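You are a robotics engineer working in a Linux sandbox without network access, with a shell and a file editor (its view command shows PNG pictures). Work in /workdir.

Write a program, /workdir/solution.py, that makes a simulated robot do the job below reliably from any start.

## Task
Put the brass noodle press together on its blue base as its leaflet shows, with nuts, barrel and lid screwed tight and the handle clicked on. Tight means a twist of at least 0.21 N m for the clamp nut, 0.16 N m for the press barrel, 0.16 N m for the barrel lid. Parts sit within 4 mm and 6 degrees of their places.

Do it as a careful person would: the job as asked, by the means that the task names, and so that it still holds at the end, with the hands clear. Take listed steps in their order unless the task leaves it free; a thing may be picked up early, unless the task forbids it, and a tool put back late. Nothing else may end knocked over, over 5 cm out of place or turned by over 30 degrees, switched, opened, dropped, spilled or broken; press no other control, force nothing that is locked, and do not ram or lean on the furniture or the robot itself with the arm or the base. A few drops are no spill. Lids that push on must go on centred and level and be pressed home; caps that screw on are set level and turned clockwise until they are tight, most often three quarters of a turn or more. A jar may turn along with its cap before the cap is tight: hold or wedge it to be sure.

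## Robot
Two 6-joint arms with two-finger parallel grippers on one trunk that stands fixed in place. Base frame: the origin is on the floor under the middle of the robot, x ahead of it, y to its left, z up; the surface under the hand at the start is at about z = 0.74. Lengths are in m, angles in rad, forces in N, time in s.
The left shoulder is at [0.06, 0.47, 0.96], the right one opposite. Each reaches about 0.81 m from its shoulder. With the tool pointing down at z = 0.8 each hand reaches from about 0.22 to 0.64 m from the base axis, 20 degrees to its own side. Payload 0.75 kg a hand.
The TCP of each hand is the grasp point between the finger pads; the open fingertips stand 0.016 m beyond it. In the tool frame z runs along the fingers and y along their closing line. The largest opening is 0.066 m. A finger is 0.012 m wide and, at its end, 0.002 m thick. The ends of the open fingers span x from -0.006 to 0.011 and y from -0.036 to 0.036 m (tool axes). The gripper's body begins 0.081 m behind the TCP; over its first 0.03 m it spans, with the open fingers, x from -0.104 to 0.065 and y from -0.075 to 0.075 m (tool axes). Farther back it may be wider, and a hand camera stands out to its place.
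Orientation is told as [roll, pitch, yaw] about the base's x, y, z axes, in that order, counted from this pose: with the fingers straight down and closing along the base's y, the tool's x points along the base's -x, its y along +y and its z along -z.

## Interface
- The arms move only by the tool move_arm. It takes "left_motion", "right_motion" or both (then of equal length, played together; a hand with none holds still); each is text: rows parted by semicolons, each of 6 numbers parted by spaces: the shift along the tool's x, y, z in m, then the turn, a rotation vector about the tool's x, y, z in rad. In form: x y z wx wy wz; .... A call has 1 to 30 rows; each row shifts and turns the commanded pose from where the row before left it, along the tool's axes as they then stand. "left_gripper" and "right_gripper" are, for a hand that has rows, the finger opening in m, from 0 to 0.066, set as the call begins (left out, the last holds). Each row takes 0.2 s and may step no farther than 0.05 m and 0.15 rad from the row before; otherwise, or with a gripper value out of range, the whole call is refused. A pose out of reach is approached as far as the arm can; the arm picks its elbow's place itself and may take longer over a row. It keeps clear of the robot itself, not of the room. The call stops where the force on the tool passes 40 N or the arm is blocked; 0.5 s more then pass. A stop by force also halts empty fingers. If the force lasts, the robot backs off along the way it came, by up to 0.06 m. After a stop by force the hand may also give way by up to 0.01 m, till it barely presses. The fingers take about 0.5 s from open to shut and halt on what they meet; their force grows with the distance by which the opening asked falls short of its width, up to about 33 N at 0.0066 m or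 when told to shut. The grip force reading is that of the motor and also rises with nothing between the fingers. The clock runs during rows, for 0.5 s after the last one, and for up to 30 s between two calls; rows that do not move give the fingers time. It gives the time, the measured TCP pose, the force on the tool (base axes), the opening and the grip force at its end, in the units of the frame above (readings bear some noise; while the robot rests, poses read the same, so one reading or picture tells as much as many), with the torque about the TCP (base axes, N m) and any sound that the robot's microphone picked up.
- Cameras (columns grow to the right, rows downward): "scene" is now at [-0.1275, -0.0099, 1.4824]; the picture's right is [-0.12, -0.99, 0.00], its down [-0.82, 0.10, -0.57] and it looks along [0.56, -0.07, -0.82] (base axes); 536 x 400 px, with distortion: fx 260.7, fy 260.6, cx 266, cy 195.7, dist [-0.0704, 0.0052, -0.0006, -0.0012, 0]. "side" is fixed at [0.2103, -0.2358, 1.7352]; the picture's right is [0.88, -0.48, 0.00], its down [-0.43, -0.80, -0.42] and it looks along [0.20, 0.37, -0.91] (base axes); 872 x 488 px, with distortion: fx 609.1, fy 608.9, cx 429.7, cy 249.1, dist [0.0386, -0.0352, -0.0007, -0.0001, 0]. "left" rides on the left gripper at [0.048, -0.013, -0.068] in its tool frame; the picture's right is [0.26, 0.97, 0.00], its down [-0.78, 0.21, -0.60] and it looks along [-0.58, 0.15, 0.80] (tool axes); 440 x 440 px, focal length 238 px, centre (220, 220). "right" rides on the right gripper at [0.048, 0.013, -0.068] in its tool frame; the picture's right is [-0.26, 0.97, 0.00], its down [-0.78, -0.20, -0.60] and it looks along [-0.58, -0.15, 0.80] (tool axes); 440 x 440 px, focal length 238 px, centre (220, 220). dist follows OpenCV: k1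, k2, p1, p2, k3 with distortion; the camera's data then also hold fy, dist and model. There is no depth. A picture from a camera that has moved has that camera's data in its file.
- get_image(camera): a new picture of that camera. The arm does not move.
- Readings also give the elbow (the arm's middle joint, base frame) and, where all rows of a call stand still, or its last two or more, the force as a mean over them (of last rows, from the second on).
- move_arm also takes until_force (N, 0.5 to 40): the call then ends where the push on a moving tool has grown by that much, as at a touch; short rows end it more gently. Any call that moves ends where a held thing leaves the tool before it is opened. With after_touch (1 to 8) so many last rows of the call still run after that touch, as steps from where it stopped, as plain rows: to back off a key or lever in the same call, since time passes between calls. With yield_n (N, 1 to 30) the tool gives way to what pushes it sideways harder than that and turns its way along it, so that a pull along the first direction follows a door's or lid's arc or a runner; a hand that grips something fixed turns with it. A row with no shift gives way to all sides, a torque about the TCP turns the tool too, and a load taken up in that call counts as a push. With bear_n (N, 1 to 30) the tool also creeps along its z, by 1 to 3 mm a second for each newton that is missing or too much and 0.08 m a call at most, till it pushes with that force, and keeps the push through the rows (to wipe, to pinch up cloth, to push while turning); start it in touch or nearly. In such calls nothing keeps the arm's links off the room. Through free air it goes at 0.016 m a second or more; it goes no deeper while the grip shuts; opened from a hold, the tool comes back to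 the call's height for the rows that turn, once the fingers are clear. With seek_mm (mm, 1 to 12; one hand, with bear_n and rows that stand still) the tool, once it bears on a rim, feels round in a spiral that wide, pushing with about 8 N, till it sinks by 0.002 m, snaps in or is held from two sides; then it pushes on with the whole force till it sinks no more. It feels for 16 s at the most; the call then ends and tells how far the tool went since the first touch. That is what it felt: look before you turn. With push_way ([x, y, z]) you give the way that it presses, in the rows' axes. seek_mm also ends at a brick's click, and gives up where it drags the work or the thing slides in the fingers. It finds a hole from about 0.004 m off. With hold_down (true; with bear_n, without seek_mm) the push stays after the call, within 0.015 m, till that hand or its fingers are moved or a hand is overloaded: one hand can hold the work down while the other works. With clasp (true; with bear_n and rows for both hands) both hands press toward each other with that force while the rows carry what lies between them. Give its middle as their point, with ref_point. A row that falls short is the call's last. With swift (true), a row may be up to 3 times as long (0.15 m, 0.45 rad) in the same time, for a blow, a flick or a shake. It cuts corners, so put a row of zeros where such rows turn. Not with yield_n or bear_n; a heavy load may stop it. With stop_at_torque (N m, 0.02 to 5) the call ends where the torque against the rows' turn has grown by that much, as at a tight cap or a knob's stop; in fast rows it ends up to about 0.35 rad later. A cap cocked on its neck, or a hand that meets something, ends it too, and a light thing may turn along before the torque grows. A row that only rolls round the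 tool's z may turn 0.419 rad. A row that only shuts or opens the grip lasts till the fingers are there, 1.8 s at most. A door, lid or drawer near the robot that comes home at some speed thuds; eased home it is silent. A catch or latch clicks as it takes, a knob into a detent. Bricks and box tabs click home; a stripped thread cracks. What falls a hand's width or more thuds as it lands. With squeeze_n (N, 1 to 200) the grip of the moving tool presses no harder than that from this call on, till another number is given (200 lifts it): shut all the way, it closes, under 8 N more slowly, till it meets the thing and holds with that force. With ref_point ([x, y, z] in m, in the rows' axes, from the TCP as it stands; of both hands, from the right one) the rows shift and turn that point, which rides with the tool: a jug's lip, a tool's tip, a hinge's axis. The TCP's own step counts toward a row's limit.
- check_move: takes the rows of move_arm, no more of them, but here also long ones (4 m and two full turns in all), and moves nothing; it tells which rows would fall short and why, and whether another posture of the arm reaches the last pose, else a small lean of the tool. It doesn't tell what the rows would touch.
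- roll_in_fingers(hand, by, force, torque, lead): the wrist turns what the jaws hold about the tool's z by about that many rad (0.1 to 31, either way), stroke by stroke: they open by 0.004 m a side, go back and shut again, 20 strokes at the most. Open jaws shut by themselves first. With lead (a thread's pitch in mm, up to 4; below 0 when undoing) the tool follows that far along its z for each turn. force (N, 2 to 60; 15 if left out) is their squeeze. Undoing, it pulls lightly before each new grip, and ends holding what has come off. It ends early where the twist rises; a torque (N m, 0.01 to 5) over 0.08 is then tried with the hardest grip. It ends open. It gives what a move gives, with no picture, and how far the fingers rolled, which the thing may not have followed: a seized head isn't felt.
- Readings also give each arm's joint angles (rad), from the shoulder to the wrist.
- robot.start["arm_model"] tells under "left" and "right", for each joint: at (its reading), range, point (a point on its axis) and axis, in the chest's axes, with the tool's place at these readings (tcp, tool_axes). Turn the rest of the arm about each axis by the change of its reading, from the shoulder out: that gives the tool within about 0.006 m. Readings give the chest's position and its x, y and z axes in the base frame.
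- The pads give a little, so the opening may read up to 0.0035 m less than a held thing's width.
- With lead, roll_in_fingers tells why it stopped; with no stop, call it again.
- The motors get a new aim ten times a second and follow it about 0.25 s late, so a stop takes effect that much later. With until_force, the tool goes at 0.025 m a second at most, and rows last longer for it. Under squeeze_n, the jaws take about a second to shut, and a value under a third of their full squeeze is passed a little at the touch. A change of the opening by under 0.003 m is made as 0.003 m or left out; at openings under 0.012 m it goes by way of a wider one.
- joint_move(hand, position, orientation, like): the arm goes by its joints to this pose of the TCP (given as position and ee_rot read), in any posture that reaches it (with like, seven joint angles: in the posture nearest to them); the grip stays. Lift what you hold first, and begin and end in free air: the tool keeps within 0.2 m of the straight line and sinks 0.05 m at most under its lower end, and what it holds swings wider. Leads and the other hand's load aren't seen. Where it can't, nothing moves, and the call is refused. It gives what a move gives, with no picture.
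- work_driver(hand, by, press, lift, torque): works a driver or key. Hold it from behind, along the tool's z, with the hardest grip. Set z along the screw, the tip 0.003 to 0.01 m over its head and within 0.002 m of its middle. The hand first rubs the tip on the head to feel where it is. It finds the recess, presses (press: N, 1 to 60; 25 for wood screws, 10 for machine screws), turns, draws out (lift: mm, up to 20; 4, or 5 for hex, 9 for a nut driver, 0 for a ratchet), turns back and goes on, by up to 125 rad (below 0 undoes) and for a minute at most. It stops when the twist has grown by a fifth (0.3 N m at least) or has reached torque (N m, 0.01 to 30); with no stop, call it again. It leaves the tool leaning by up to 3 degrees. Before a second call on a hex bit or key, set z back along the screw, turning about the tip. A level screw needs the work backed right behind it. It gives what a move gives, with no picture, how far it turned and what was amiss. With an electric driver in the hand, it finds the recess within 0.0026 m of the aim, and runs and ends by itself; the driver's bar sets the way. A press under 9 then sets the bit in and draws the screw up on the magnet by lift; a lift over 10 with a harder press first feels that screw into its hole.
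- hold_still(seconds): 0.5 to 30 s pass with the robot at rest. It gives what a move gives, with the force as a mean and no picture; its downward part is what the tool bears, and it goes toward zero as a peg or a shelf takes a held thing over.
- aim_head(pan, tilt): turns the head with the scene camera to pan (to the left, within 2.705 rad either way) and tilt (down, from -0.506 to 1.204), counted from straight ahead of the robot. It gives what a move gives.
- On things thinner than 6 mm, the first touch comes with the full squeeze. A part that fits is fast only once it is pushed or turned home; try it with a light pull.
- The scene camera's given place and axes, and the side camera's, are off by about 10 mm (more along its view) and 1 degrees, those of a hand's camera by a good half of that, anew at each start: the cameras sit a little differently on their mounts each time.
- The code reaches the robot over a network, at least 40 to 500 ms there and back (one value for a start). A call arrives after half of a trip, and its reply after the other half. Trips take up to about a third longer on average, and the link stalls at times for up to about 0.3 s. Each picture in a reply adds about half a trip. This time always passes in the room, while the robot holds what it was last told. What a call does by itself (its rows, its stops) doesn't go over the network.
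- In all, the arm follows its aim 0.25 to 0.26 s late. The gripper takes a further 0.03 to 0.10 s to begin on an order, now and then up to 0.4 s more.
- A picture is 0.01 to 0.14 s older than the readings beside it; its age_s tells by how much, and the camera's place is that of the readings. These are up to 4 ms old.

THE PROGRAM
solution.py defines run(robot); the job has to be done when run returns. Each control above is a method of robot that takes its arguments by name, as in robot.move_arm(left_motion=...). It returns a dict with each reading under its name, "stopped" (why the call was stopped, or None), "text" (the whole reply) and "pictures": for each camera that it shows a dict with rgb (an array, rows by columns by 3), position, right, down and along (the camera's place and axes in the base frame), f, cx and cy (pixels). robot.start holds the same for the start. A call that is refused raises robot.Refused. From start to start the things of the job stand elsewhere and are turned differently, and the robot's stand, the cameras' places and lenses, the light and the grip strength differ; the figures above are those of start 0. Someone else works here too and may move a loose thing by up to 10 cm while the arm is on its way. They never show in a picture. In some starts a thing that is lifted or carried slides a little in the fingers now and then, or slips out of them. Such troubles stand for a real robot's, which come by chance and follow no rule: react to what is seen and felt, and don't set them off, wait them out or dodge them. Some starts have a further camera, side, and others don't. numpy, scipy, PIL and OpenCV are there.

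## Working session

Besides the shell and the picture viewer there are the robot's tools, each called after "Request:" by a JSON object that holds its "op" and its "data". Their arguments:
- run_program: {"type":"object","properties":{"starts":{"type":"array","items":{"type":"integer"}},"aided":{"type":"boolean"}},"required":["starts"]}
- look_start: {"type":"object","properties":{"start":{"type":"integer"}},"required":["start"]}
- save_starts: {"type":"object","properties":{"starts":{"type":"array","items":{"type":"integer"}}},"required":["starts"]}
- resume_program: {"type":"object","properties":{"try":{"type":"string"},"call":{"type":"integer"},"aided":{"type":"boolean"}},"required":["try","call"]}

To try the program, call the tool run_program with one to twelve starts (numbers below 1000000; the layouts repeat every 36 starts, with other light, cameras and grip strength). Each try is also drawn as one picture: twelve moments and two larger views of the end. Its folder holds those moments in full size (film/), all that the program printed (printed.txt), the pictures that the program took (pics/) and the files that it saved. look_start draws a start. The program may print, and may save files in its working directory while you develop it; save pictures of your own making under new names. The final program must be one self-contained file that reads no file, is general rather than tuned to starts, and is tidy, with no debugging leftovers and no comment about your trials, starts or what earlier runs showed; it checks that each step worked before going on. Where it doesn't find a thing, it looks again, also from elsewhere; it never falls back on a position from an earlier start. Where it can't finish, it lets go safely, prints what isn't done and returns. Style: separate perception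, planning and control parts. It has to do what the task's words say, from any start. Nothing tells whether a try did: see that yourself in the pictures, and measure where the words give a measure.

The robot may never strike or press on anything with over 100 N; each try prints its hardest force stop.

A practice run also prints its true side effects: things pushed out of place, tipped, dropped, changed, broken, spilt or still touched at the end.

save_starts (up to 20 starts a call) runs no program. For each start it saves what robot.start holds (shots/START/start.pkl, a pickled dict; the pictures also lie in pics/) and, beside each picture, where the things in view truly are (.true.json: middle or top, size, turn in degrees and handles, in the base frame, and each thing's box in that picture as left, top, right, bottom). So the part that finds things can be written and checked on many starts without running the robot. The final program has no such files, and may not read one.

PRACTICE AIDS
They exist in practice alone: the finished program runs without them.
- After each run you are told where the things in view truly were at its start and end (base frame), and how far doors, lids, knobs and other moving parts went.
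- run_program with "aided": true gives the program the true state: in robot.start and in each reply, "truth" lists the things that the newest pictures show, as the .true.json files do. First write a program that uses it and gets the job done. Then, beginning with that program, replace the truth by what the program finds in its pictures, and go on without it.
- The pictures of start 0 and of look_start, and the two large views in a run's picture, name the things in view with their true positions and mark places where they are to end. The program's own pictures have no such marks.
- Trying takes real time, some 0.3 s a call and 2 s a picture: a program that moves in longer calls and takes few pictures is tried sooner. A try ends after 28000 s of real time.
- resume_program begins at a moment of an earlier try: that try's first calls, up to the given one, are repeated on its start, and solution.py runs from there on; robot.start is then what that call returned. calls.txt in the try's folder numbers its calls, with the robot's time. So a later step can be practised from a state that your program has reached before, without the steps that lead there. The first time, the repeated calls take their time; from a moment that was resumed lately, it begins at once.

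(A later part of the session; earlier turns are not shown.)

```bash
cd /workdir; sed -n 28,115p src/c_w_find.py; cat v/marks.py
```

```text
def blue_plate(view):
    """The pose of the patch of blue on the table that is as large as the press's base, or None."""
    step = 3 * MM
    axes = np.arange(0.15, 0.85, step), np.arange(-0.55, 0.55, step), [TABLE + 0.015]
    grid = np.stack(np.meshgrid(*axes), -1)[:, :, 0]
    uv = view.project(grid)
    blue = (has_tint(sample(view.rgb, uv), "blue") & view.sees(uv)).astype(np.uint8)
    blue = cv2.morphologyEx(cv2.morphologyEx(blue, cv2.MORPH_CLOSE, np.ones((5, 5))), cv2.MORPH_OPEN, np.ones((3, 3)))
    count, labels, stats, _ = cv2.connectedComponentsWithStats(blue)
    misfit = np.abs(np.log(stats[1:, cv2.CC_STAT_AREA] * step ** 2 / (0.2 * 0.123)))
    if count < 2 or misfit.min() > 0.6:
        return None
    (x, y), (a, b), angle = cv2.minAreaRect((grid[labels == 1 + misfit.argmin()][:, :2] / MM).astype(np.float32))
    return pose(rot_z((angle + (90 if a < b else 0)) * DEG), (x * MM, y * MM, TABLE))


class Sweep:
    """The level edges that several views show, laid onto a grid over the table."""
    STEP = 2 * MM

    def __init__(self, views, low, high):
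        self.views, self.levels = views, {}
        axes = [np.arange(a, b, self.STEP) for a, b in zip(low, high)]
        self.grid = np.stack(np.meshgrid(*axes, [TABLE], indexing="ij"), -1)[:, :, 0].astype(np.float32)

    def level(self, height):
        """Per cell at this height, edge strength as a complex number whose angle is twice the edge's."""
        if height not in self.levels:
            total, weights = np.zeros(self.grid.shape[:2], np.complex64), np.full(self.grid.shape[:2], 0.5)
            for view in self.views:
                uv = view.project(self.grid + UP * height)
                near = view.sees(uv) & (np.linalg.norm(self.grid - view.camera[:3, 3], axis=-1) < 0.55)
                (ux, vx), (uy, vy) = (np.gradient(uv, axis=i)[near].T for i in (0, 1))
                a, b, c = sample(view.soft_tensor, uv[near]).T
                xx, yy = a * ux * ux + b * ux * vx + c * vx * vx, a * uy * uy + b * uy * vy + c * vy * vy
                xy = 2 * a * ux * uy + b * (ux * vy + uy * vx) + 2 * c * vx * vy
                weight = np.minimum(np.abs(ux * vy - uy * vx), 5)
                total[near] += weight * (yy - xx - 1j * xy) / (xx + yy + 1e-12) * (a + c) / (a + c + EDGE_LEVEL ** 2)
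                weights[near] += weight
            self.levels[height] = total / weights
        return self.levels[height]

    def scores(self, shape, T):
        """For each cell, how well the level edges of a shape at T, shifted there, are borne out."""
        eye = apply(inverse(T), shape.middle(T) + 0.5 * UP)
        edges = shape.edges(eye)
        edges = moved_edges(T, edges[~shape.hides(edges[:, :3], eye)])
        edges = edges[np.abs(unit(edges[:, 3:6])[:, 2]) < 0.4]
        edges = edges[::1 + len(edges) // 70]
        tangents = edges[:, 3] + 1j * edges[:, 4]
        shares = edges[:, 6] * np.abs(tangents)
        factors = np.complex64(shares / shares.sum() * np.exp(-2j * np.angle(tangents)))
        score = np.zeros(self.grid.shape[:2], np.complex64)
        for factor, point in zip(factors, edges[:, :3]):
            cell = np.round(point[:2] / self.STEP).astype(int)
            here, there = (tuple(slice(max(0, d), max(0, n + min(0, d))) for d, n in zip(sign * cell, score.shape))
                           for sign in (-1, 1))
            score[here] += factor * self.level(round(point[2] / (3 * MM)) * 3 * MM)[there]
        return score.real

    def candidates(self, shape, rest, yaws, count):
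        """The likeliest poses of a shape that rests on the table as given, turned by any of `yaws`."""
        poses = [pose(rot_z(yaw)) @ rest for yaw in yaws]
        best, which = np.full(self.grid.shape[:2], -1.0), np.zeros(self.grid.shape[:2], int)
        for i, T in enumerate(poses):
            score = self.scores(shape, T)
            which[score > best] = i
            best = np.maximum(best, score)
        peaks = np.argwhere((best == cv2.dilate(best, np.ones((13, 13)))) & (best > 0.12))
        peaks = peaks[np.argsort(-best[tuple(peaks.T)])[:count]]
        return [shifted(poses[which[i, j]], self.grid[i, j]) for i, j in peaks]


def resting_ways(kind, fallen=False):
    """The ways in which a thing may have been put down, or have `fallen`: its pose and the turns to try."""
    shape = SHAPES[kind]
    if kind == "leaflet":
        return [(np.eye(4), np.arange(-120, -59, 1.5) * DEG)]
    yaws = np.arange(0, shape.period, 5 * MM / shape.radius) if shape.period else [0.0]
    ways = [(np.eye(4), yaws)]
    if kind in ON_SIDE and (fallen or shape.height > 0.05):
        step = max(5 * DEG, 4 * MM / max(shape.radius, shape.height / 2))
        ways.append((ON_SIDE[kind], np.arange(0, 2 * np.pi, step)))
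    if kind in ON_TOP and fallen:
        ways.append((ON_TOP[kind], yaws))
    return ways


import sys; sys.path.insert(0,'/workdir')
s=open('/workdir/v/replay_search.py').read(); exec(s[:s.index('ap=apart')])
MARKS={'nut':np.vstack([circle(0,8.05),circle(4.5,8.05)]),'lid':np.vstack([circle(0,22.7),circle(11.5,22.6,.5)])}
for a in sys.argv[2:]:
    name,n,x,y,label=a.split(':'); n=int(n); sh=W[name].shape
    for g in ('nut 1','nut 2','lid','plunger'): W[g].local=None
    pics=[k for k in range(n-11,n+1) if calls[k-1][0]=='get_image']
    vs=views(pics); p=np.array([float(x),float(y),TABLE]); vs=[F.unexplained(v) for v in vs]
    flat=[F.rate(vs,sh,T,4*MM) for T in F._flat_guesses(vs,W[name],p,.025)]
    best={attitude(T):T for _,T in apart(sh,flat,True)[::-1]}
    if FLIPPED not in best or UPRIGHT not in best: print(a,'none'); continue
    out=[]
    for v in F.best_views(vs,sh,best[FLIPPED]):
        sc,T=F.rate([v],sh,best[FLIPPED],MM); e=MARKS[W[name].kind]; e=moved_edges(T,e[~sh.hides(e[:,:3],apply(inverse(T),v.camera[:3,3]))]); f,pz=v.support(e,np.zeros((1,3)))
        out.append('%.0fcm/%.0fd %.2f'%(100*norm(v.camera[:3,3]-T[:3,3]),angle_between(v.camera[:3,3]-T[:3,3],UP)/DEG,f[0]/(pz[0]+1e-6)))
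    print(src[:3],name,label,'U %.2f F %.2f'%tuple(F._rate_singly(vs,sh,best[k]) for k in (UPRIGHT,FLIPPED)),' | '.join(out),flush=True)
```

```bash
cd /workdir; cat src/f_handling.py
```

```text
# ======================================================================================
# Control: taking, carrying and putting down
# ======================================================================================

PARKED = np.array([0.15, -0.5, 1.75, 0.0, 1.75, 0.0])


class Handler:
    def __init__(self, link, finder, planner):
        self.world, self.link, self.finder, self.planner = link.world, link, finder, planner
        self.arms = {hand: Arm(hand, link) for hand in HANDS}
        self.grasps = dict.fromkeys(HANDS)
        self.attempt = None

    def held_by(self, arm):
        return next((t for t in self.world.known() if t.parent is arm.model), None)

    def has_clicked(self, thing):
        return SEATS[thing.name].clicks and self.link.snapped

    def expect(self, arm, finished):
        """Checks that a motion ran to its end, and that the hand still has what it carries."""
        held = self.held_by(arm)
        if held and (self.link.stopped_by("left the tool") or arm.opening < self.grasps[arm.name].width - 0.008):
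            self.lose(held)
        if not finished:
            raise Trouble("the %s hand was stopped" % arm.name)

    def lose(self, thing, how="slipped out of the fingers"):
        if not self.has_clicked(thing):
            self.world.put(thing, raised(thing.pose(), (TABLE - thing.place[2]) * thing.held), on_table_spread(0.01))
            thing.missed = thing.fallen = True
        raise Trouble("the %s %s" % (thing.name, how))

    def travel(self, arm, joints, opening=None):
        held = self.held_by(arm)
        points, room = gripper_points(max(arm.opening, opening or 0))
        if held:
            cargo = held.shape.outline(held.local)[::2]
            points, room = np.vstack([points, cargo]), np.r_[room, np.zeros(len(cargo))]
        far = norm((forward(arm.name, joints) - forward(arm.name, arm.joints))[:2, 3]) > 0.04
        lowest = TABLE + (0.16 if far and not held else 0)
        path = self.planner.route(arm.model, joints, (points, room), self.planner.obstacles(held), lowest)
        self.expect(arm, arm.follow(path, grip=opening))

    def rise(self, arm, height):
        way = UP if self.held_by(arm) else withdrawal(arm.pose())
        steps = np.linspace(0, height, int(height / 0.012) + 2)[1:]
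        self.expect(arm, arm.follow([self.planner.displaced(arm.model, arm.joints, way * step) for step in steps]))

    def lift(self, arm, part, least):
        """Lifts the held part straight up; from its seat, until it is free of the press."""
        way = self.planner.seat_pose(part.name, SEATS[part.name].clear + 0.008)[:3, 3] - part.place
        self.rise(arm, max(least, way[2]) if norm(way[:2]) < 0.03 else least)

    def park(self, arm):
        if np.abs(arm.joints - PARKED).max() > 0.1:
            self.travel(arm, PARKED)

    def use(self, hand):
        """The arm of a hand, with the other one out of its way."""
        for other in self.arms.values():
            if other.name != hand.name:
                self.park(other)
        return self.arms[hand.name]

    def look(self, arm):
        view = arm.look()
        self.finder.follow(view)
        held = self.held_by(arm)
        if held and self.finder.is_absent(view, held):
            self.lose(held)
        return view

    def look_at_press(self, arm):
        view = self.look(arm)
        if self.world["base"].missed:
            raise Trouble("the base is not where it was")
        return view

    def approach(self, move, height):
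        """Brings the open hand over the thing of a move; returns the arm."""
        arm, thing = self.use(move.hand), move.start.thing
        tool = move.start.stance(move.hand, move.grasp).tool
        thing.local = spun(thing.local, heading((inverse(thing.pose()) @ tool @ inverse(move.grasp.tool))[:3, 0]))
        before, self.attempt = thing.place, (move.hand, tool)
        self.travel(arm, arm.model.joints_to_reach(withdrawn(tool, height)), move.grasp.opening)
        self.grasps[arm.name] = move.grasp
        self.look(arm)
        if thing.missed or self.world["base"].missed or norm(thing.place - before) > 0.008:
            raise Trouble("the %s is not where it was" % thing.name)
        return arm

    def take_hold(self, arm, thing, tool):
        """Lowers the open fingers round a thing and shuts them."""
        height = (arm.pose() - tool)[:3, 3] @ withdrawal(tool)
        if height > 5 * MM:
            arm.settle(withdrawn(tool, height), 1.5 * MM, PINCH, tries=2)
            self.expect(arm, arm.move(withdrawn(tool, 1.5 * MM), step=0.007))
        arm.settle(tool, 1.2 * MM, PINCH, tries=4)
        if arm.pose()[2, 3] > tool[2, 3] + 4.5 * MM:
            raise Trouble("the fingers came down on something at the %s" % thing.name)
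        if not -0.0055 < arm.grip(0) - self.grasps[arm.name].width < 0.003:
            raise Trouble("the %s is not between the fingers" % thing.name)

    def pick(self, move):
        thing, grasp = move.start.thing, move.grasp
        arm = self.approach(move, APPROACH)
        self.take_hold(arm, thing, thing.pose() @ grasp.tool)
        local = inverse(arm.pose()) @ thing.pose()
        local[1, 3] -= apply(local @ grasp.tool, PINCH)[1]
        self.world.put(thing, arm.pose() @ local, IN_HAND_SPREAD, arm.model)
        self.lift(arm, thing, 0.03)
        self.look(arm)
        return arm

    def stance_with(self, arm, place):
        """The pose that the held thing is to take at a place, and the stance for it, as it lies in the hand."""
        for grasp in (self.grasps[arm.name].as_held(place.thing), self.grasps[arm.name]):
            stance = place.stance(arm.model, grasp)
            if stance.cost < np.inf:
                self.attempt = (arm.model, stance.tool)
                return stance.tool @ inverse(grasp.tool), stance
        raise Trouble("the %s lies badly in the hand" % place.thing.name)

    def let_go(self, arm):
        arm.relax()
        arm.grip(self.grasps[arm.name].opening)

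    def put_down(self, arm, place):
        thing = place.thing
        T, _ = self.stance_with(arm, place)

        def tool(height):
            at = T @ inverse(thing.local)
            tips = apply(at, finger_points(arm.opening, 1).tolist() + finger_points(arm.opening, -1).tolist())
            return raised(at, height + max(0, TABLE - tips[:, 2].min()))

        self.travel(arm, arm.model.joints_to_reach(tool(0.025)))
        self.look(arm)
        self.expect(arm, arm.move(tool(0.004), step=0.007))
        self.expect(arm, arm.push([tool(0.002), tool(0)], 2))
        self.world.put(thing, T, on_table_spread(2.5 * MM, 3 * DEG))
        self.let_go(arm)
        self.rise(arm, APPROACH)
        self.look(arm)

    def set_down_here(self, arm, thing):
        """Lowers a held thing until it meets something, and leaves it there."""
        for _ in range(12):
            if not arm.move(raised(arm.pose(), -0.025), step=0.005, free=False, until_force=12) or arm.bears():
                break
        self.world.put(thing, thing.pose(), SEATED_SPREAD)
        thing.missed = thing.fallen = True

    def recover(self, last_resort=False):
        """After a trouble: puts down what a hand holds, and leaves both hands open and clear."""
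        self.planner.failed += [self.attempt] if self.attempt else []
        self.attempt = None
        for arm in self.arms.values():
            held, grasp = self.held_by(arm), self.grasps[arm.name]
            if held and self.has_clicked(held):
                self.world.put(held, held.pose(), SEATED_SPREAD, self.world["base"])
                held = None
            if held and not last_resort:
                self.lift(arm, held, 0.01)
                self.put_down(arm, self.planner.way_down(held, arm.model, grasp.as_held(held)))
            elif grasp:
                if held:
                    self.set_down_here(arm, held)
                if arm.opening < grasp.opening - 3 * MM or arm.bears():
                    self.let_go(arm)
                if arm.pose()[2, 3] < TABLE + 0.3:
                    self.rise(arm, APPROACH)


# ======================================================================================
# Control: seating, screwing and clicking the parts
# ======================================================================================

FAST_TURN, SLOW_TURN = 0.11, 0.07
STOP_TORQUE = 0.3
FIRM_READING = 0.45


class Fitter(Handler):
    def height_of(self, part):
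        return part.place[2] - self.world["base"].place[2]

    def turn_of(self, part):
        """How far a seated part is turned from the way it belongs, counterclockwise."""
        return wrap(heading(part.local[:3, 0]), part.shape.period) if part.shape.period else 0.0

    def is_seated(self, part):
        return part.known and part.parent is self.world["base"]

    def pin(self, part, height):
        """Takes it that a part sits squarely on its seat at this height, and that the press may have slid."""
        base, lean = self.world["base"], 0.5 * MM / max(part.shape.radius, part.shape.height)
        spread = np.r_[lean / 2, lean / 2, 0.4 * DEG, 0.7 * MM, 0.7 * MM, 0.8 * MM]
        self.world.put(part, self.planner.centred_pose(part.name, height), spread, base)
        self.world.loosen(base, on_table_spread(1.2 * MM, 0.7 * DEG))

    def insert(self, arm, place):
        """Lowers the held part onto its seat and keeps hold of it; returns the stance that it has there."""
        part, seat, base = place.thing, place.seat, self.world["base"]
        T, stance = self.stance_with(arm, place)
        turn = pose(base.pose()[:3, :3].T @ T[:3, :3])

        def tool(guide, height, aside=(0, 0)):
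            centred = self.planner.centred_pose(part.name, height, guide)
            return shifted(centred, np.r_[aside, 0]) @ turn @ inverse(part.local)

        guide, self.link.snapped = seat.gates[0][1], False
        self.travel(arm, arm.model.joints_to_reach(tool(guide, seat.clear + 0.015)))
        self.look_at_press(arm)
        self._check_hold(arm, part, tool(guide, seat.rests), tool(guide, seat.clear))
        for height, guide in seat.gates:
            self._pass_gate(arm, part, functools.partial(tool, guide), height)
        way = np.arange(self.height_of(part), seat.rests, -0.004)
        self.expect(arm, arm.push([tool(guide, h) for h in np.r_[way, seat.rests]], 3))
        through = seat.rests + max(3 * MM, 2 * MM + seat.drop)
        if not self._works_down(arm, part, functools.partial(tool, guide), through, (1, 2, 3, 4)):
            raise Trouble("the %s does not go down to its seat" % part.name)
        self.world.put(part, tool(guide, seat.rests) @ part.local, SEATED_SPREAD, base)
        self.world.loosen(base, on_table_spread(1.2 * MM, 0.7 * DEG))
        return stance

    def _check_hold(self, arm, part, *tools):
        """Makes sure that the hand, holding a part as it does now, can take these poses."""
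        body, obstacles = gripper_points(arm.opening), self.planner.obstacles(part)
        for T in tools:
            joints = arm.model.joints_to_reach(T)
            in_reach = within_limits(joints) and joints[2] >= 0.42
            if not in_reach or self.planner.clearance(arm.model, joints, body, obstacles) < -3 * MM:
                raise Trouble("the %s lies badly in the hand" % part.name)

    def _pass_gate(self, arm, part, tool, gate):
        """Takes a part down past a rim; where it catches there, lifts it, looks and aims anew."""
        over, below = gate + 4 * MM, max(SEATS[part.name].rests, gate - 7 * MM)
        for radii in ((), (1, 2), (), (2, 3, 4)):
            self.expect(arm, arm.move(tool(over + MM), step=0.005))
            arm.settle(tool(over), 1.2 * MM, part.local[:3, 3], tries=2)
            self.look_at_press(arm)
            if arm.bears() and self.height_of(part) > over + 4 * MM:
                raise Trouble("the %s meets something over its seat" % part.name)
            arm.settle(tool(over), 0.7 * MM, part.local[:3, 3], tries=4)
            self.expect(arm, arm.push([tool(h) for h in np.linspace(over, below, 6)], 1.5))
            if self._works_down(arm, part, tool, (gate + below) / 2, radii):
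                return
        raise Trouble("the %s does not go onto its seat" % part.name)

    def _works_down(self, arm, part, tool, through, radii):
        """Whether a part sinks under a height, if need be while it is moved round in circles of these radii in mm."""
        if self.height_of(part) > through:
            self.look_at_press(arm)
        for radius, half in itertools.product(radii, (0, np.pi)):
            if self.height_of(part) > through:
                asides = [radius * MM * rot_z(half + a)[:2, 0] for a in np.arange(1, 7) * np.pi / 6]
                self.expect(arm, arm.push([tool(through - MM, aside) for aside in asides], 3))
        seat = SEATS[part.name]
        return self.height_of(part) <= max(through, seat.rests + 2 * MM + seat.drop if radii else 0)

    def _arc(self, part, tool, angle, step=FAST_TURN):
        """Tool poses that turn a part clockwise by an angle and follow its thread."""
        seat, middle = SEATS[part.name], self.planner.centred_pose(part.name, 0)[:3, 3]
        spare = max(0.0, self.height_of(part) - seat.home)
        angles = np.linspace(0, angle, int(abs(angle) / step) + 2)
        return [shifted(pose(rot_z(-a)) @ shifted(tool, -middle), middle - UP * sink)
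                for a, sink in zip(angles, np.minimum(spare, seat.pitch * angles / (2 * np.pi)))]

    def _turn(self, arm, part, tool, angle, step=FAST_TURN):
        """Turns the gripped part and lets go; returns the tool poses passed, and whether the part resisted."""
        arc = self._arc(part, tool, angle, step)
        finished = arm.push(arc[1:], 2, stop_at_torque=STOP_TORQUE if angle > 0 else 1.0)
        resisted = self.link.stopped_by("torque") or finished and angle > 0 and arm.twist() > FIRM_READING
        if not finished:
            if not resisted:
                raise Trouble("the hand was stopped in turning the %s" % part.name)
            arc = arc[:1 + int(np.argmin([norm(twist_between(arm.pose(), T)[:3]) for T in arc]))]
        self.let_go(arm)
        self.pin(part, self.height_of(part) + arc[-1][2, 3] - arc[0][2, 3])
        return arc, resisted

    def start_thread(self, arm, part, stroke):
        """Gives a part that is still in the fingers its first turn."""
        self._turn(arm, part, arm.pose(), max(stroke, SPIN_STEP))

    def screw_home(self, part):
        """Turns a seated part stroke by stroke until, right down on its seat, it has twice stopped the hand."""
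        seat, move = SEATS[part.name], self.planner.hold_in_place(part)
        stance = move.start.stance(move.hand, move.grasp)
        arm = self.approach(move, move.start.rise)
        pinch = apply(move.grasp.tool, PINCH)
        in_seat = inverse(move.start.T) @ stance.tool

        def tool():
            return self.planner.centred_pose(part.name, self.height_of(part)) @ in_seat

        turned, stops = 0.0, []
        while turned < 2 * np.pi * ((seat.rests - seat.home) / seat.pitch + 2.5):
            longest, step = np.inf, FAST_TURN
            if any(stops) or self.height_of(part) < seat.home + 1.2 * MM:
                longest, step = 50 * DEG if any(stops) else 110 * DEG, SLOW_TURN
            self._take_seated(arm, part, shifted(tool(), apply(part.pose(), pinch) - apply(tool(), PINCH)))
            arc, resisted = self._turn(arm, part, tool(), min(stance.stroke, longest), step)
            turned, stops = turned + step * len(arc), stops[-2:] + [resisted]
            self.expect(arm, arm.follow([arm.model.joints_to_reach(T) for T in arc[::-1]]))
            view = self.look_at_press(arm)
            if resisted or part.match < 0.35:
                self.check_seat([view], part, felt=True)
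            if sum(stops) >= 2:
                if self.height_of(part) < (seat.rests + 2 * seat.home) / 3 + 0.7 * MM:
                    return self.rise(arm, APPROACH)
                self._back_off(arm, part, tool, stance.stroke, turned + np.pi)
                raise Trouble("the %s jammed on its thread" % part.name)
        self.inspect(arm, part)
        if self.height_of(part) > seat.rests - MM:
            self.world.put(part, part.pose(), SEATED_SPREAD)
        raise Trouble("the %s does not get tight" % part.name)

    def _take_seated(self, arm, part, tool):
        """Takes hold of a part on its seat; if the fingers miss it, it is to be looked for anew."""
        try:
            self.take_hold(arm, part, tool)
        except Trouble:
            self.lose(part, "is not to be felt on its seat")

    def _back_off(self, arm, part, tool, stroke, angle):
        """Undoes a part that has started crooked."""
        for _ in range(int(angle / stroke) + 1):
            arc = self._arc(part, tool(), stroke)
            self.expect(arm, arm.follow([arm.model.joints_to_reach(T) for T in arc]))
            self.take_hold(arm, part, arc[-1])
            self._turn(arm, part, arc[-1], -stroke)
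            self.look(arm)

    def click_home(self, arm, part):
        """Presses the gripped part down, harder and harder, until it snaps in."""
        seat, tool = SEATS[part.name], arm.pose()
        for force in (6, 10, 14, 18, 22, 26, 30):
            sunk = max(0.0, tool[2, 3] - arm.pose()[2, 3])
            if self.has_clicked(part) or sunk > seat.rests - seat.home + 4 * MM:
                break
            if not arm.push([raised(tool, -sunk - 1.5 * MM)] * 2, force):
                break
        part.local[2, 3] = seat.home if self.has_clicked(part) else seat.rests

    def adjust(self, part):
        """Takes hold of a seated part that clicks, to press it home or else to turn it the way it belongs."""
        move = self.planner.hold_in_place(part, self.turn_of(part))
        arm = self.approach(move, move.start.rise)
        tool, angle = part.pose() @ move.grasp.tool, np.clip(self.turn_of(part), -30 * DEG, 30 * DEG)
        self._check_hold(arm, part, self._arc(part, tool, angle)[-1])
        self.take_hold(arm, part, tool)
        if self.is_home(part):
            self._turn(arm, part, arm.pose(), angle, SLOW_TURN)
        else:
            self.click_home(arm, part)
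            self.let_go(arm)
        self.rise(arm, APPROACH)

    def is_home(self, part):
        return self.has_clicked(part) or self.height_of(part) < SEATS[part.name].home + 1.5 * MM

    def inspect(self, arm, part):
        self.rise(arm, 0.02)
        self.check_seat([self.look_at_press(arm)], part)

    def sits_well(self, part, T):
        """Whether a part at T is on its seat, as nearly as sight can tell."""
        seat, base = SEATS[part.name], self.world["base"].pose()
        aside, lean, high = seat.play
        off = T[:3, 3] - self.planner.centred_pose(part.name, seat.rests)[:3, 3]
        turn = wrap(heading(T[:3, 0]) - heading(base[:3, 0]), part.shape.period) if part.shape.period else 0.0
        return (norm(off[:2]) < aside and seat.home - seat.rests - 0.01 < off[2] < high
                and angle_between(T[:3, 2], UP) < lean and (abs(turn) < 4 * DEG or seat.clicks))

    def check_seat(self, views, part, felt=False):
        """Checks that a part sits on its seat; one that the fingers have just felt there may be too faint to see."""
        height = self.height_of(part)
        if not self.finder.find_seated(views, part, *self.planner.seated_poses(part.name)):
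            if not felt:
                self.lose(part, "is not on its seat")
            self.pin(part, height)
        if not (self.sits_well(part, part.pose()) or self.has_clicked(part)):
            self.lose(part, "sits askew")

    def place_found(self, part, T, views):
        """Takes it that a lost part is at T, be that on the table, on other things or on its seat."""
        flat = shifted(self.planner.rest_like(part, T), np.r_[T[:2, 3], TABLE])
        if norm(twist_between(flat, T)[:3]) < 3 * DEG and norm(flat[:3, 3] - T[:3, 3]) < 2 * MM:
            self.world.put(part, flat, on_table_spread(2.5 * MM, 2 * DEG))
        else:
            self.world.put(part, T, 2 * SEATED_SPREAD)
        self.world.refit(views, [t for t in self.finder.parts() if not t.missed])
        if part.name in SEATS and self.sits_well(part, part.pose()):
            self.world.put(part, part.pose(), SEATED_SPREAD, self.world["base"])
```

```bash
cd /workdir; cat src/g_job.py; cat v/replay_search.py
```

```text
# ======================================================================================
# The job
# ======================================================================================

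# For each hand, the points to look at, as offsets from the base, each with the turns of the hand there.
SURVEY = {
    "left": [((0, 0), (0, 1.0, -1.0)), ((-0.13, 0.18), (-0.8, 0.6)), ((0.06, 0.2), (-0.9,))],
    "right": [((0, 0), (0, 1.0, -1.0)), ((0.1, -0.26), (-0.9, 0.5)), ((-0.15, -0.15), (0.8, -0.9)),
              ((-0.08, -0.38), (0,))],
}
SURVEY_BOX = np.array([(-0.35, -0.62), (0.35, 0.42)])
SEARCH = ((0, 0), (0.12, -0.3), (-0.12, -0.3), (-0.17, -0.05), (0.15, 0), (0.1, 0.22), (-0.14, 0.22))
WORTH_A_LOOK, LIKELY, SURE = 0.3, 0.38, 0.5
TRIES_PER_PART = 12


class Job:
    def __init__(self, robot):
        self.world = World(robot.start, PARTS + BYSTANDERS)
        self.link, self.finder, self.planner = Link(robot, self.world), Finder(self.world), Planner(self.world)
        self.fitter = Fitter(self.link, self.finder, self.planner)
        self.base, self.done = self.world["base"], []

    def spot_base(self):
        for arm in self.fitter.arms.values():
            self.fitter.park(arm)
        for pan, tilt in ((0, 0.85), (0.3, 0.75), (-0.3, 1.0)):
            self.link.call("aim_head", pan=pan, tilt=tilt)
            T = blue_plate(View(self.link.picture("scene")))
            if T is not None:
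                self.world.put(self.base, T, on_table_spread(0.015, 3 * DEG))
                return
        raise Trouble("the blue base is not to be seen")

    def go_and_look(self, hand, point, turns, height=0.0, distance=0.22, slant=0.0):
        """Takes a hand to each of some viewpoints over a point, and yields its arm there."""
        for turn in turns:
            joints = self.planner.viewpoint(hand, np.r_[point[:2], TABLE + height], turn, distance, slant)
            if joints is not None:
                arm = self.fitter.use(hand)
                self.fitter.travel(arm, joints, OPEN)
                yield arm

    def survey(self):
        """Sets both hands' cameras right on the base, and finds what lies round it."""
        self.spot_base()
        views = []
        for name, ((_, turns), *others) in SURVEY.items():
            hand, aligned = self.world.hands[name], 0
            pictures = [self.link.picture(name) for _ in self.go_and_look(hand, self.base.place, turns[::-1])]
            if not pictures or self.world.calibrate_mount(hand, pictures) < 0.6:
                raise Trouble("the %s camera does not find its fingers" % name)
            for arm in self.go_and_look(hand, self.base.place, turns):
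                view = arm.look()
                if self.finder.align(view, self.base, *((0.015, 3 * DEG) if aligned else (0.055, 9 * DEG))):
                    views, aligned = views + [view], aligned + 1
            if aligned < 2:
                raise Trouble("the %s camera does not find the base" % name)
            for offset, turns in others:
                views += [self.fitter.look(arm) for arm in self.go_and_look(hand, self.base.place[:2] + offset, turns)]
        middle = self.base.place[:2]
        self.finder.find([self.world["leaflet"]], views, middle + (0.12, -0.3), middle + (0.45, 0.3), 0.3)
        self.finder.find_on_table([self.world[n] for n in PARTS + ("stand",)], views, *middle + SURVEY_BOX)
        self.finder.outline_table(views, *middle + SURVEY_BOX)

    def missing(self):
        return [t for t in map(self.world.things.get, PARTS) if not t.known or t.missed]

    def nearer_hand(self, point):
        return min(self.world.hands.values(), key=lambda h: norm(SHOULDER[h.name][:2] - point[:2]))

    def views_round(self, point, *how):
        return [self.fitter.look(arm) for arm in self.go_and_look(self.nearer_hand(point), point, *how)]

    def review_press(self):
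        """Takes fresh looks at the press, which a hand may have pushed; returns the views."""
        self.world.loosen(self.base, on_table_spread(3 * MM, 2 * DEG))
        hand, views = self.nearer_hand(self.base.place), []
        height = 0.12 if self.fitter.is_seated(self.world["lid"]) else 0.05
        for arm in self.go_and_look(hand, self.base.place, (-0.7, 0.7), height):
            views.append(arm.look())
            self.finder.align(views[-1], self.base, 8 * MM, 3 * DEG)
            self.finder.follow(views[-1])
        return views

    def find_missing(self):
        """Looks for lost parts: round where they were, then all over the table."""
        for shift in (0, -0.08):
            if self.base.missed:
                self.finder.find_press(self.views_round(self.base.place + (shift, 0, 0), (0, 1.1, -1.1)))
        if self.base.missed:
            raise Trouble("the base is not to be found")
        last_seen = {part: [part.shape.middle(part.pose())] if part.known else [] for part in self.missing()}
        for part in last_seen:
            part.local = None
        for part, points in last_seen.items():
            self.search(part, points + [self.base.place + np.r_[offset, 0] for offset in SEARCH])

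    def search(self, part, points):
        """Looks round one point after another until it is sure of a part; else it takes the best sighting."""
        best = (LIKELY, None, None)
        for sighting in itertools.chain.from_iterable(self.sightings(part, point) for point in points):
            best = max(best, sighting, key=lambda s: s[0])
            if best[0] > SURE:
                break
        if best[1] is None:
            raise Trouble("the %s is not to be found" % part.name)
        self.fitter.place_found(part, *best[1:])

    def sightings(self, part, point):
        """Picks the likeliest places of a part round a point; yields a close look's score, pose and views for each."""
        seated = self.planner.seated_poses(part.name)[0] if self.is_next(part) else []
        with self.planner.imagining({part: seated[0] if seated else None}):
            views = self.views_round(point, (0, 1.1, -1.1))
        for score, T in self.finder.guesses(views, part, point, 0.22, seated)[:3]:
            if score > WORTH_A_LOOK:
                place, distance = part.shape.middle(T), 0.06 + part.shape.extent
                with self.planner.imagining({part: T}):
                    both = views + self.views_round(place, (0.7, 0, -0.7), place[2] - TABLE, distance, 40 * DEG)
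                yield from ((*guess, both) for guess in self.finder.guesses(both, part, place, 0.025, seated)[:1])

    def is_next(self, part):
        return part.name == next(name for name in SEATS if name not in self.done)

    def seat(self, part):
        """Brings a part onto its seat, by way of the table where one grasp will not do."""
        fitter, seat = self.fitter, SEATS[part.name]
        for stops in range(8):
            self.find_missing()
            if fitter.is_seated(part):
                return
            move = self.planner.next_move(part, 2.5 + 1.5 * stops)
            if not move.hand:
                part.missed = True
                raise Trouble("no hand can bring the %s to its seat" % part.name)
            arm = fitter.pick(move)
            if not move.goal.seat:
                fitter.put_down(arm, move.goal)
                continue
            stance = fitter.insert(arm, move.goal)
            if seat.pitch:
                fitter.start_thread(arm, part, stance.stroke)
            else:
                if seat.clicks:
                    fitter.click_home(arm, part)
                fitter.let_go(arm)
            fitter.inspect(arm, part)
        raise Trouble("the %s does not get to its seat" % part.name)

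    def bring_in_line(self, part):
        """Sees to it that a seated part that clicks is home, and turned the way it belongs."""
        for attempt in range(7):
            views = self.review_press()
            self.fitter.check_seat(views, part)
            self.world.refit(views, self.finder.parts())
            if self.fitter.is_home(part) and abs(self.fitter.turn_of(part)) < (2.5 + 0.3 * attempt) * DEG:
                return
            self.fitter.adjust(part)
        raise Trouble("the %s does not come to its place" % part.name)

    def fit(self, part):
        seat = SEATS[part.name]
        self.seat(part)
        if seat.pitch:
            self.fitter.screw_home(part)
        elif seat.clicks:
            self.bring_in_line(part)
        self.fitter.pin(part, seat.home)
        self.done.append(part.name)

    def persist(self, step, tries):
        """Does a step, and after a trouble gets the hands clear and begins it again."""
        at_press = False
        for attempt in range(tries):
            try:
                if at_press:
                    self.review_press()
                return step()
            except Trouble as trouble:
                if attempt == tries - 1:
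                    raise
                print("Once more, since %s." % trouble)
                at_press = self.base.known and any(
                    norm((arm.pose()[:3, 3] - self.base.place)[:2]) < 0.1 for arm in self.fitter.arms.values())
                self.clear_hands()

    def clear_hands(self):
        for attempt in range(6):
            with contextlib.suppress(Trouble):
                return self.fitter.recover(last_resort=attempt > 3)

    def run(self):
        try:
            self.persist(self.survey, 3)
            for name in SEATS:
                self.persist(functools.partial(self.fit, self.world[name]), TRIES_PER_PART)
            print("The press is put together.")
        except Exception as trouble:
            print("Given up, since %s. Not done: %s." % (trouble, ", ".join(n for n in SEATS if n not in self.done)))
            self.clear_hands()
        for arm in self.fitter.arms.values():
            with contextlib.suppress(Trouble):
                self.fitter.park(arm)


def run(robot):
    Job(robot).run()
# re-rates close views of logged searches: usage folder kind calls(far,close) x y z
import sys; sys.path.insert(0,'/workdir')
import glob
src=sys.argv[1]
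exec(''.join(open(f).read() for f in sorted(glob.glob('/workdir/src/*.py'))) + open('/workdir/tools/dev.py').read())
start,calls=load_log('/workdir/runs/'+src)
r=DevRobot(None,'/workdir/runs/'+src); job=Job(r); job.survey(); W=job.world; F=job.finder
def views(ns):
    out=[]
    for n in ns:
        name,kw,rep=calls[n-1]; h=W.hands[kw['camera']]
        prev=next(c[2] for c in calls[:n-1][::-1] if c[0]!='get_image')
        h.joints=joints_for(h.name,read_pose(prev,h.name)); h.opening=prev[h.name+'_width']
        v=W.view_from(h,rep['pictures'][h.name]); F.follow(v); out.append(v)
    return out
ap=apart
def apart(shape, offers, by_attitude=False):
    a=by_attitude; out=ap(shape,offers,a); show=lambda l: '; '.join('%.2f %s %s%.0f' % (s, (shape.middle(T) - UP * TABLE).round(3), 'ULF'[attitude(T)], angle_between(T[:3, 2], UP) / DEG) for s, T in l)
    if not a: print('  ',show(ap(shape, offers, True)[:4]))
    return out
for a in sys.argv[2:]:
    name,gone,ns,x,y,reach=a.split(':')
    for g in gone.split(','): W[g].local=None
    pics=[n for n in range(int(ns.split('-')[0]),int(ns.split('-')[1])+1) if calls[n-1][0]=='get_image']
    print(name,pics); t=_time.process_time(); F.guesses(views(pics),W[name],np.array([float(x),float(y),TABLE]),float(reach),[]); print('   cpu %.0f'%(_time.process_time()-t))
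```

```bash
cd /workdir; cat tools/ed.py; grep -n "underside\|FLIPPED" src/*.py | cut -c1-170; grep -n "def support" -A22 src/c_vision.py; cat exp/flip.py; cat exp/slip.py; cat exp/full.py
```

```text
def sub(f,a,b,n=1):
    f=f if '/' in f else 'src/'+f
    s=open(f).read(); assert s.count(a)>=1,(f,a); assert n!=1 or s.count(a)==1,(f,a,s.count(a)); open(f,'w').write(s.replace(a,b))
def between(f,a,b,new):
    """replaces from the start of a up to the start of b"""
    f=f if '/' in f else 'src/'+f
    s=open(f).read(); assert s.count(a)==1,(f,a,s.count(a)); i=s.index(a); j=len(s) if b is None else s.index(b,i+1); open(f,'w').write(s[:i]+new+s[j:])
src/a_geometry.py:22:UPRIGHT, LYING, FLIPPED = range(3)
src/a_geometry.py:95:    """UPRIGHT, LYING or FLIPPED, whichever a pose is nearest to."""
src/a_geometry.py:96:    return UPRIGHT if T[2, 2] > 0.7 else FLIPPED if T[2, 2] < -0.7 else LYING
src/b_shapes.py:106:    `underside` holds edges that show only from below, and `bulk` the solids that a hand has to keep clear of.
src/b_shapes.py:109:    def __init__(self, solids, edges, tint, patches, radius, height, period=0.0, bulk=None, underside=()):
src/b_shapes.py:111:        self.fixed_edges, self.underside = np.vstack(edges), list(underside)
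src/b_shapes.py:149:        return np.vstack([self.fixed_edges] + silhouettes + (self.underside if eye[2] < 0 else []))
src/b_shapes.py:183:        underside=[circle(4.5, 14.75, 0.6), circle(0, 3.8), circle(0, 8.05, 0.6), circle(4.5, 8.05, 0.5)]),
src/b_shapes.py:187:        "brass", [circle(16, 8), circle(16, 15)], 20.5, 16, underside=[circle(0, 19.5)]),
src/b_shapes.py:200:        underside=[circle(0, 27.9, 0.3), circle(0, 22.7, 0.8), circle(11.5, 6.0), circle(11.5, 22.6, 0.5)]),
src/b_shapes.py:205:        "brass", [circle(28, 6)], 55, 28, np.pi, underside=[circle(0, 13.9, 0.6)]),
src/d_plan.py:17:    """Where a part belongs on the base, by the heights of its underside in mm.
src/d_plan.py:138:        self.turns = {UPRIGHT: 0, LYING: 1, FLIPPED: 2}[attitude(T)]
src/d_plan.py:307:        rest = {LYING: ON_SIDE, FLIPPED: ON_TOP}.get(attitude(T), {}).get(thing.kind, np.eye(4))
101:    def support(self, edges, shifts):
102-        """How well the picture bears out edges at each of many shifts: the sum and its greatest possible value."""
103-        back = inverse(self.camera)
104-        local = moved_edges(back, edges)
105-        _, normals, lengths = self.trace(local[:, :3], local[:, 3:6])
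106-        uv = self.pixels(local[None, :, :3] + (shifts @ back[:3, :3].T)[:, None])
107-        tensor = sample(self.soft_tensor, uv)
108-        power = across(tensor, normals)
109-        power = np.maximum(power - 1.5 * (tensor[..., 0] + tensor[..., 2] - power), 0)
110-        weights = self.sees(uv) * (np.minimum(lengths, 6) * edges[:, 6])
111-        return (weights * power / (power + EDGE_LEVEL ** 2)).sum(1), weights.sum(1)
112-
113-
114-def finger_cutout(views):
115-    """A picture that is light wherever any view shows something lighter or more colourful than the fingers."""
116-    light = np.max([2.0 * view.rgb.max(2) - view.rgb.min(2) for view in views], 0).astype(np.float32)
117-    light = cv2.GaussianBlur(light, (0, 0), 0.8) / np.median(light[:len(light) // 4])
118-    return np.dstack([np.interp(light, (0.45, 0.75), (40, 220)).astype(np.float32)] * 3)
119-
120-
121-class Thing:
122-    """A thing's pose, kept relative to the table, a hand or another thing.
123-
# practice only: turns parts over with the planner, then lets the job find and right them
def upset(job, r, name, rests):
    F, P, W = job.fitter, job.planner, job.world; part = W[name]
    for rest in rests:
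        job.find_missing()
        if attitude(part.pose()) == FLIPPED: break
        here = Place(P, part, part.pose()); best = Move(np.inf)
        for spot in P.free_spots(part, np.array([.33, .5 * part.place[1]]), [np.eye(4)], 8):
            flipped = [Place(P, part, spun(spot, a) @ part.shape.upside_down) for a in ([0, .5, 1, 1.5, 2, 2.5] if part.shape.period else [0])]
            goals = list(P._laid_at(part, spot)) if rest == 'side' else flipped
            for goal in goals:
                m = P.transfer(part, here, goal, best.cost)
                if m.hand and (rest == 'top' or len(rests) == 1 or any(P.transfer(part, goal, f).hand for f in flipped)): best = m
            if best.cost < 7: break
        if not best.hand: log('UPSET', name, rest, 'no way'); break
        arm = F.pick(best); F.put_down(arm, best.goal); log('%d UPSET' % r.n, name, rest, part.shape.middle(part.pose()).round(3))
    part.missed = part.fallen = True
def run(robot):
    global LOG
    LOG = open('dev.txt', 'w'); r = DevRobot(robot, *REPLAY); job = Job(r); trace(job, r)
    if 'truth' not in r.start: return job.run()
    job.survey(); job.find_missing(); W = job.world
    for name, rests in (('nut 1', ('side', 'top')), ('nut 2', ('side', 'top')), ('handle', ('side', 'top')), ('plunger', ('side',)), ('lid', ('side',))):
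        part = W[name]
        try:
            upset(job, r, name, rests)
            for k in range(4):
                job.find_missing()
                if attitude(part.pose()) == UPRIGHT: break
                m = job.planner._first_move(part, 2.5 + 1.5 * k)
                if not m.hand: log('NO MOVE', name); break
                job.fitter.put_down(job.fitter.pick(m), m.goal)
            part.missed = part.fallen = True; job.find_missing(); log('%d RESULT' % r.n, name, 'ULF'[attitude(part.pose())])
        except Trouble as e:
            log('RESULT', name, 'trouble', e); job.clear_hands()
            with contextlib.suppress(Trouble): job.find_missing()
    log('END', r.n, r.last['time_s'], 'cpu', _time.process_time())
# practice only: lets go of a carried part on its way, to exercise the recovery
def sabotage(job, r, chance, lean, seed):
    F, W = job.fitter, job.world; rng = np.random.default_rng(seed); dropped = set(); travel = F.travel
    def travel2(arm, joints, opening=None):
        held = F.held_by(arm)
        if held and held.name not in dropped and rng.random() < chance.get(held.kind, 0):
            dropped.add(held.name); follow = arm.follow
            def follow2(path, **k):
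                del arm.follow
                n = max(1, int(len(path) * rng.uniform(0.05, 1.0))); follow(path[:n])
                if lean and held.place[2] > TABLE + .05:
                    arm.move(arm.pose() @ pose(rot_y(rng.uniform(-1, 1) * lean * DEG)))
                log('%d SABOTAGE' % r.n, held.name, held.place.round(3), 'from base', apply(inverse(W['base'].pose()), held.place).round(3))
                arm.follow(path[n:n + 1] or [arm.joints], grip=min(OPEN, arm.opening + 0.007)); arm.send([arm.command] * 2, grip=OPEN)
                F.lose(held)
            arm.follow = follow2
        return travel(arm, joints, opening)
    F.travel = travel2
def go_on(job):
    job.persist(job.survey, 3)
    for name in SEATS:
        try: job.persist(functools.partial(job.fit, job.world[name]), 5)
        except Trouble as e:
            print('FAILED', name, e); log('FAILED', name, e); job.clear_hands(); job.done.append(name)
            if name not in ('dish', 'nut 1', 'nut 2', 'die'): break
            t = job.world[name]; t.local = None; globals()['PARTS'] = tuple(p for p in PARTS if p != name)
def run(robot):
    global LOG
    LOG = open('dev.txt', 'w'); r = DevRobot(robot, *REPLAY); job = Job(r); trace(job, r)
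    seed = int(1e4 * abs(r.start['left_position'][0] + 7 * r.start['right_position'][1]))
    if 'truth' not in r.start: return job.run()
    sabotage(job, r, dict(dish=.5, bridge=.3, nut=.7, die=.8, barrel=.3, plunger=.4, lid=.7, handle=.7), 15, seed)
    go_on(job); log('END', r.n, r.last['time_s'], 'cpu', _time.process_time())
REPLAY = ()
def trace(job, r):
    W = job.world; depth = [0]
    def brief(x):
        if isinstance(x, (Thing, Arm, HandModel)): return x.name
        if isinstance(x, Move): return 'move(%s %s c%.1f tilt%.0f%s)' % (x.start.thing.name, x.hand.name, x.cost, angle_between(x.start.stance(x.hand, x.grasp).tool[:3, 2], -UP) / DEG, '' if not x.goal else ' ->seat' if x.goal.seat else ' ->%s %s' % (x.goal.T[:2, 3].round(3), 'ULF'[x.goal.turns]))
        if isinstance(x, float): return '%.4g' % x
        return ''
    def state(arm, part=None):
        h = arm.name; t = job.fitter.held_by(arm) or part; s = 'w%.1f F%s M%.2f' % (arm.opening / MM, np.round(r.last[h + '_contact_force']).astype(int), r.last[h + '_torque'][2])
        if t and t.known and W['base'].known:
            T = inverse(W['base'].pose()) @ t.pose(); s += ' %s%s lean%s' % (t.name, (T[:3, 3] / MM).round(1), (T[:2, 2] / DEG).round(1))
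        return s
    def wrap_(obj, name):
        f = getattr(obj, name)
        def g(*a, **k):
            arm = next((x for x in a if isinstance(x, Arm)), None); part = next((x for x in a if isinstance(x, Thing)), None)
            log('%d t%.0f' % (r.n, r.last['time_s']), ' ' * depth[0] + name, *filter(None, map(brief, a)), state(arm, part) if arm and name in ('let_go',) else ''); depth[0] += 1; t0 = _time.process_time()
            try: out = f(*a, **k)
            except Trouble as e: log('%d' % r.n, ' ' * depth[0], 'TROUBLE in', name, e, state(arm, part) if arm else ''); raise
            except Exception: import traceback; log('CRASH', traceback.format_exc()); raise
            finally: depth[0] -= 1
            if name == '_turn': log('      turned %.0f' % (sum(norm(twist_between(p, q)[:3]) for p, q in itertools.pairwise(out[0])) / DEG), 'RESISTED' * bool(out[1]))
            elif arm and name in ('insert', '_works_down', 'inspect', 'click_home', 'put_down'): log('      after', name, state(arm, part), *([out, a[-1]] if name == '_works_down' else []))
            elif name == 'check_seat': log('      seat', state(job.fitter.arms['left'], part).split('M')[-1], '%.2f' % part.match, 'turn %.1f' % (job.fitter.turn_of(part) / DEG))
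            if name in ('survey', 'find_missing') and _time.process_time() - t0 > .5: log('      things', '; '.join('%s %s%s' % (t.name, t.shape.middle(t.pose()).round(3), ' LF'[attitude(t.pose())].strip()) for t in W.known()), 'cpu %.0f' % (_time.process_time() - t0))
            return out
        setattr(obj, name, g)
    for n in ('survey', 'find_missing', 'fit', 'search', 'clear_hands', 'review_press'): wrap_(job, n)
    for n in ('pick', 'put_down', 'insert', '_pass_gate', '_works_down', 'adjust', '_turn', 'screw_home', '_back_off', 'check_seat', 'click_home', 'inspect', 'let_go', 'approach'): wrap_(job.fitter, n)
    ap = globals()['apart']; n_ = [0]
    def ap2(shape, offers, by_attitude=False):
        out = ap(shape, offers, by_attitude); a = by_attitude
        show = lambda l: '; '.join('%.2f %s %s%.0f' % (s, (shape.middle(T) - UP * TABLE).round(3), 'ULF'[attitude(T)], angle_between(T[:3, 2], UP) / DEG) for s, T in l)
        log('%d        %s' % (r.n, 'flat ' if a else 'final'), show(out[:4]), *([] if a else ['|| by way', show(ap(shape, offers, True)[1:3])])); return out
    globals()['apart'] = ap2
    pf = job.fitter.place_found
    def pf2(part, T, views):
        pf(part, T, views); T = part.pose(); want = TRUE_NAMES.get(part.name, 'clamp nut')
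        log('%d FOUND' % r.n, part.name, part.shape.middle(T).round(3), 'lean %.0f' % (angle_between(T[:3, 2], UP) / DEG), 'SEATED' * job.fitter.is_seated(part), 'TRUTH', [(np.round(t['centre'], 3).tolist(), round(t['tilt'])) for t in getattr(r, 'truth', []) if t['name'] == want])
    job.fitter.place_found = pf2
    sh = W.shift_hand
    def sh2(view, by): log('          SHIFT HAND', (by / MM).round(1)); sh(view, by)
    W.shift_hand = sh2
    follow = job.finder.follow
    def f2(view):
        c0 = view.camera.copy(); before = {t: t.local.copy() for t in job.finder.parts()}; follow(view); d = twist_between(c0, view.camera); s = ''
        for t, L in before.items():
            e = twist_between(L, t.local)
            if t.seen > 40 or t.missed or t.held: s += ' %s%s%.2f' % (t.name[:2] + t.name[3:][-1:] * (t.kind == 'nut'), '!MISSED' if t.missed else '*' if t.held else ':', t.match) + ('(%.1fmm %.1fdeg)' % (norm(e[3:]) / MM, norm(e[:3]) / DEG) if norm(e[3:]) > 1.5 * MM or norm(e[:3]) > 2 * DEG else '')
        log('%d        look %s %.1fdeg %.1fmm%s' % (r.n, view.hand.name[0], norm(d[:3]) / DEG, norm(d[3:]) / MM, s))
        if OVERLAY: cv2.imwrite(OVERLAY + 'ov%04d.jpg' % r.n, overlay(W, view))
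    job.finder.follow = f2
OVERLAY = './'
def run(robot):
    global LOG
    LOG = open('dev.txt', 'w'); r = DevRobot(robot, *REPLAY); job = Job(r); trace(job, r); job.run(); log('END', r.n, r.last['time_s'], 'cpu', _time.process_time())
```

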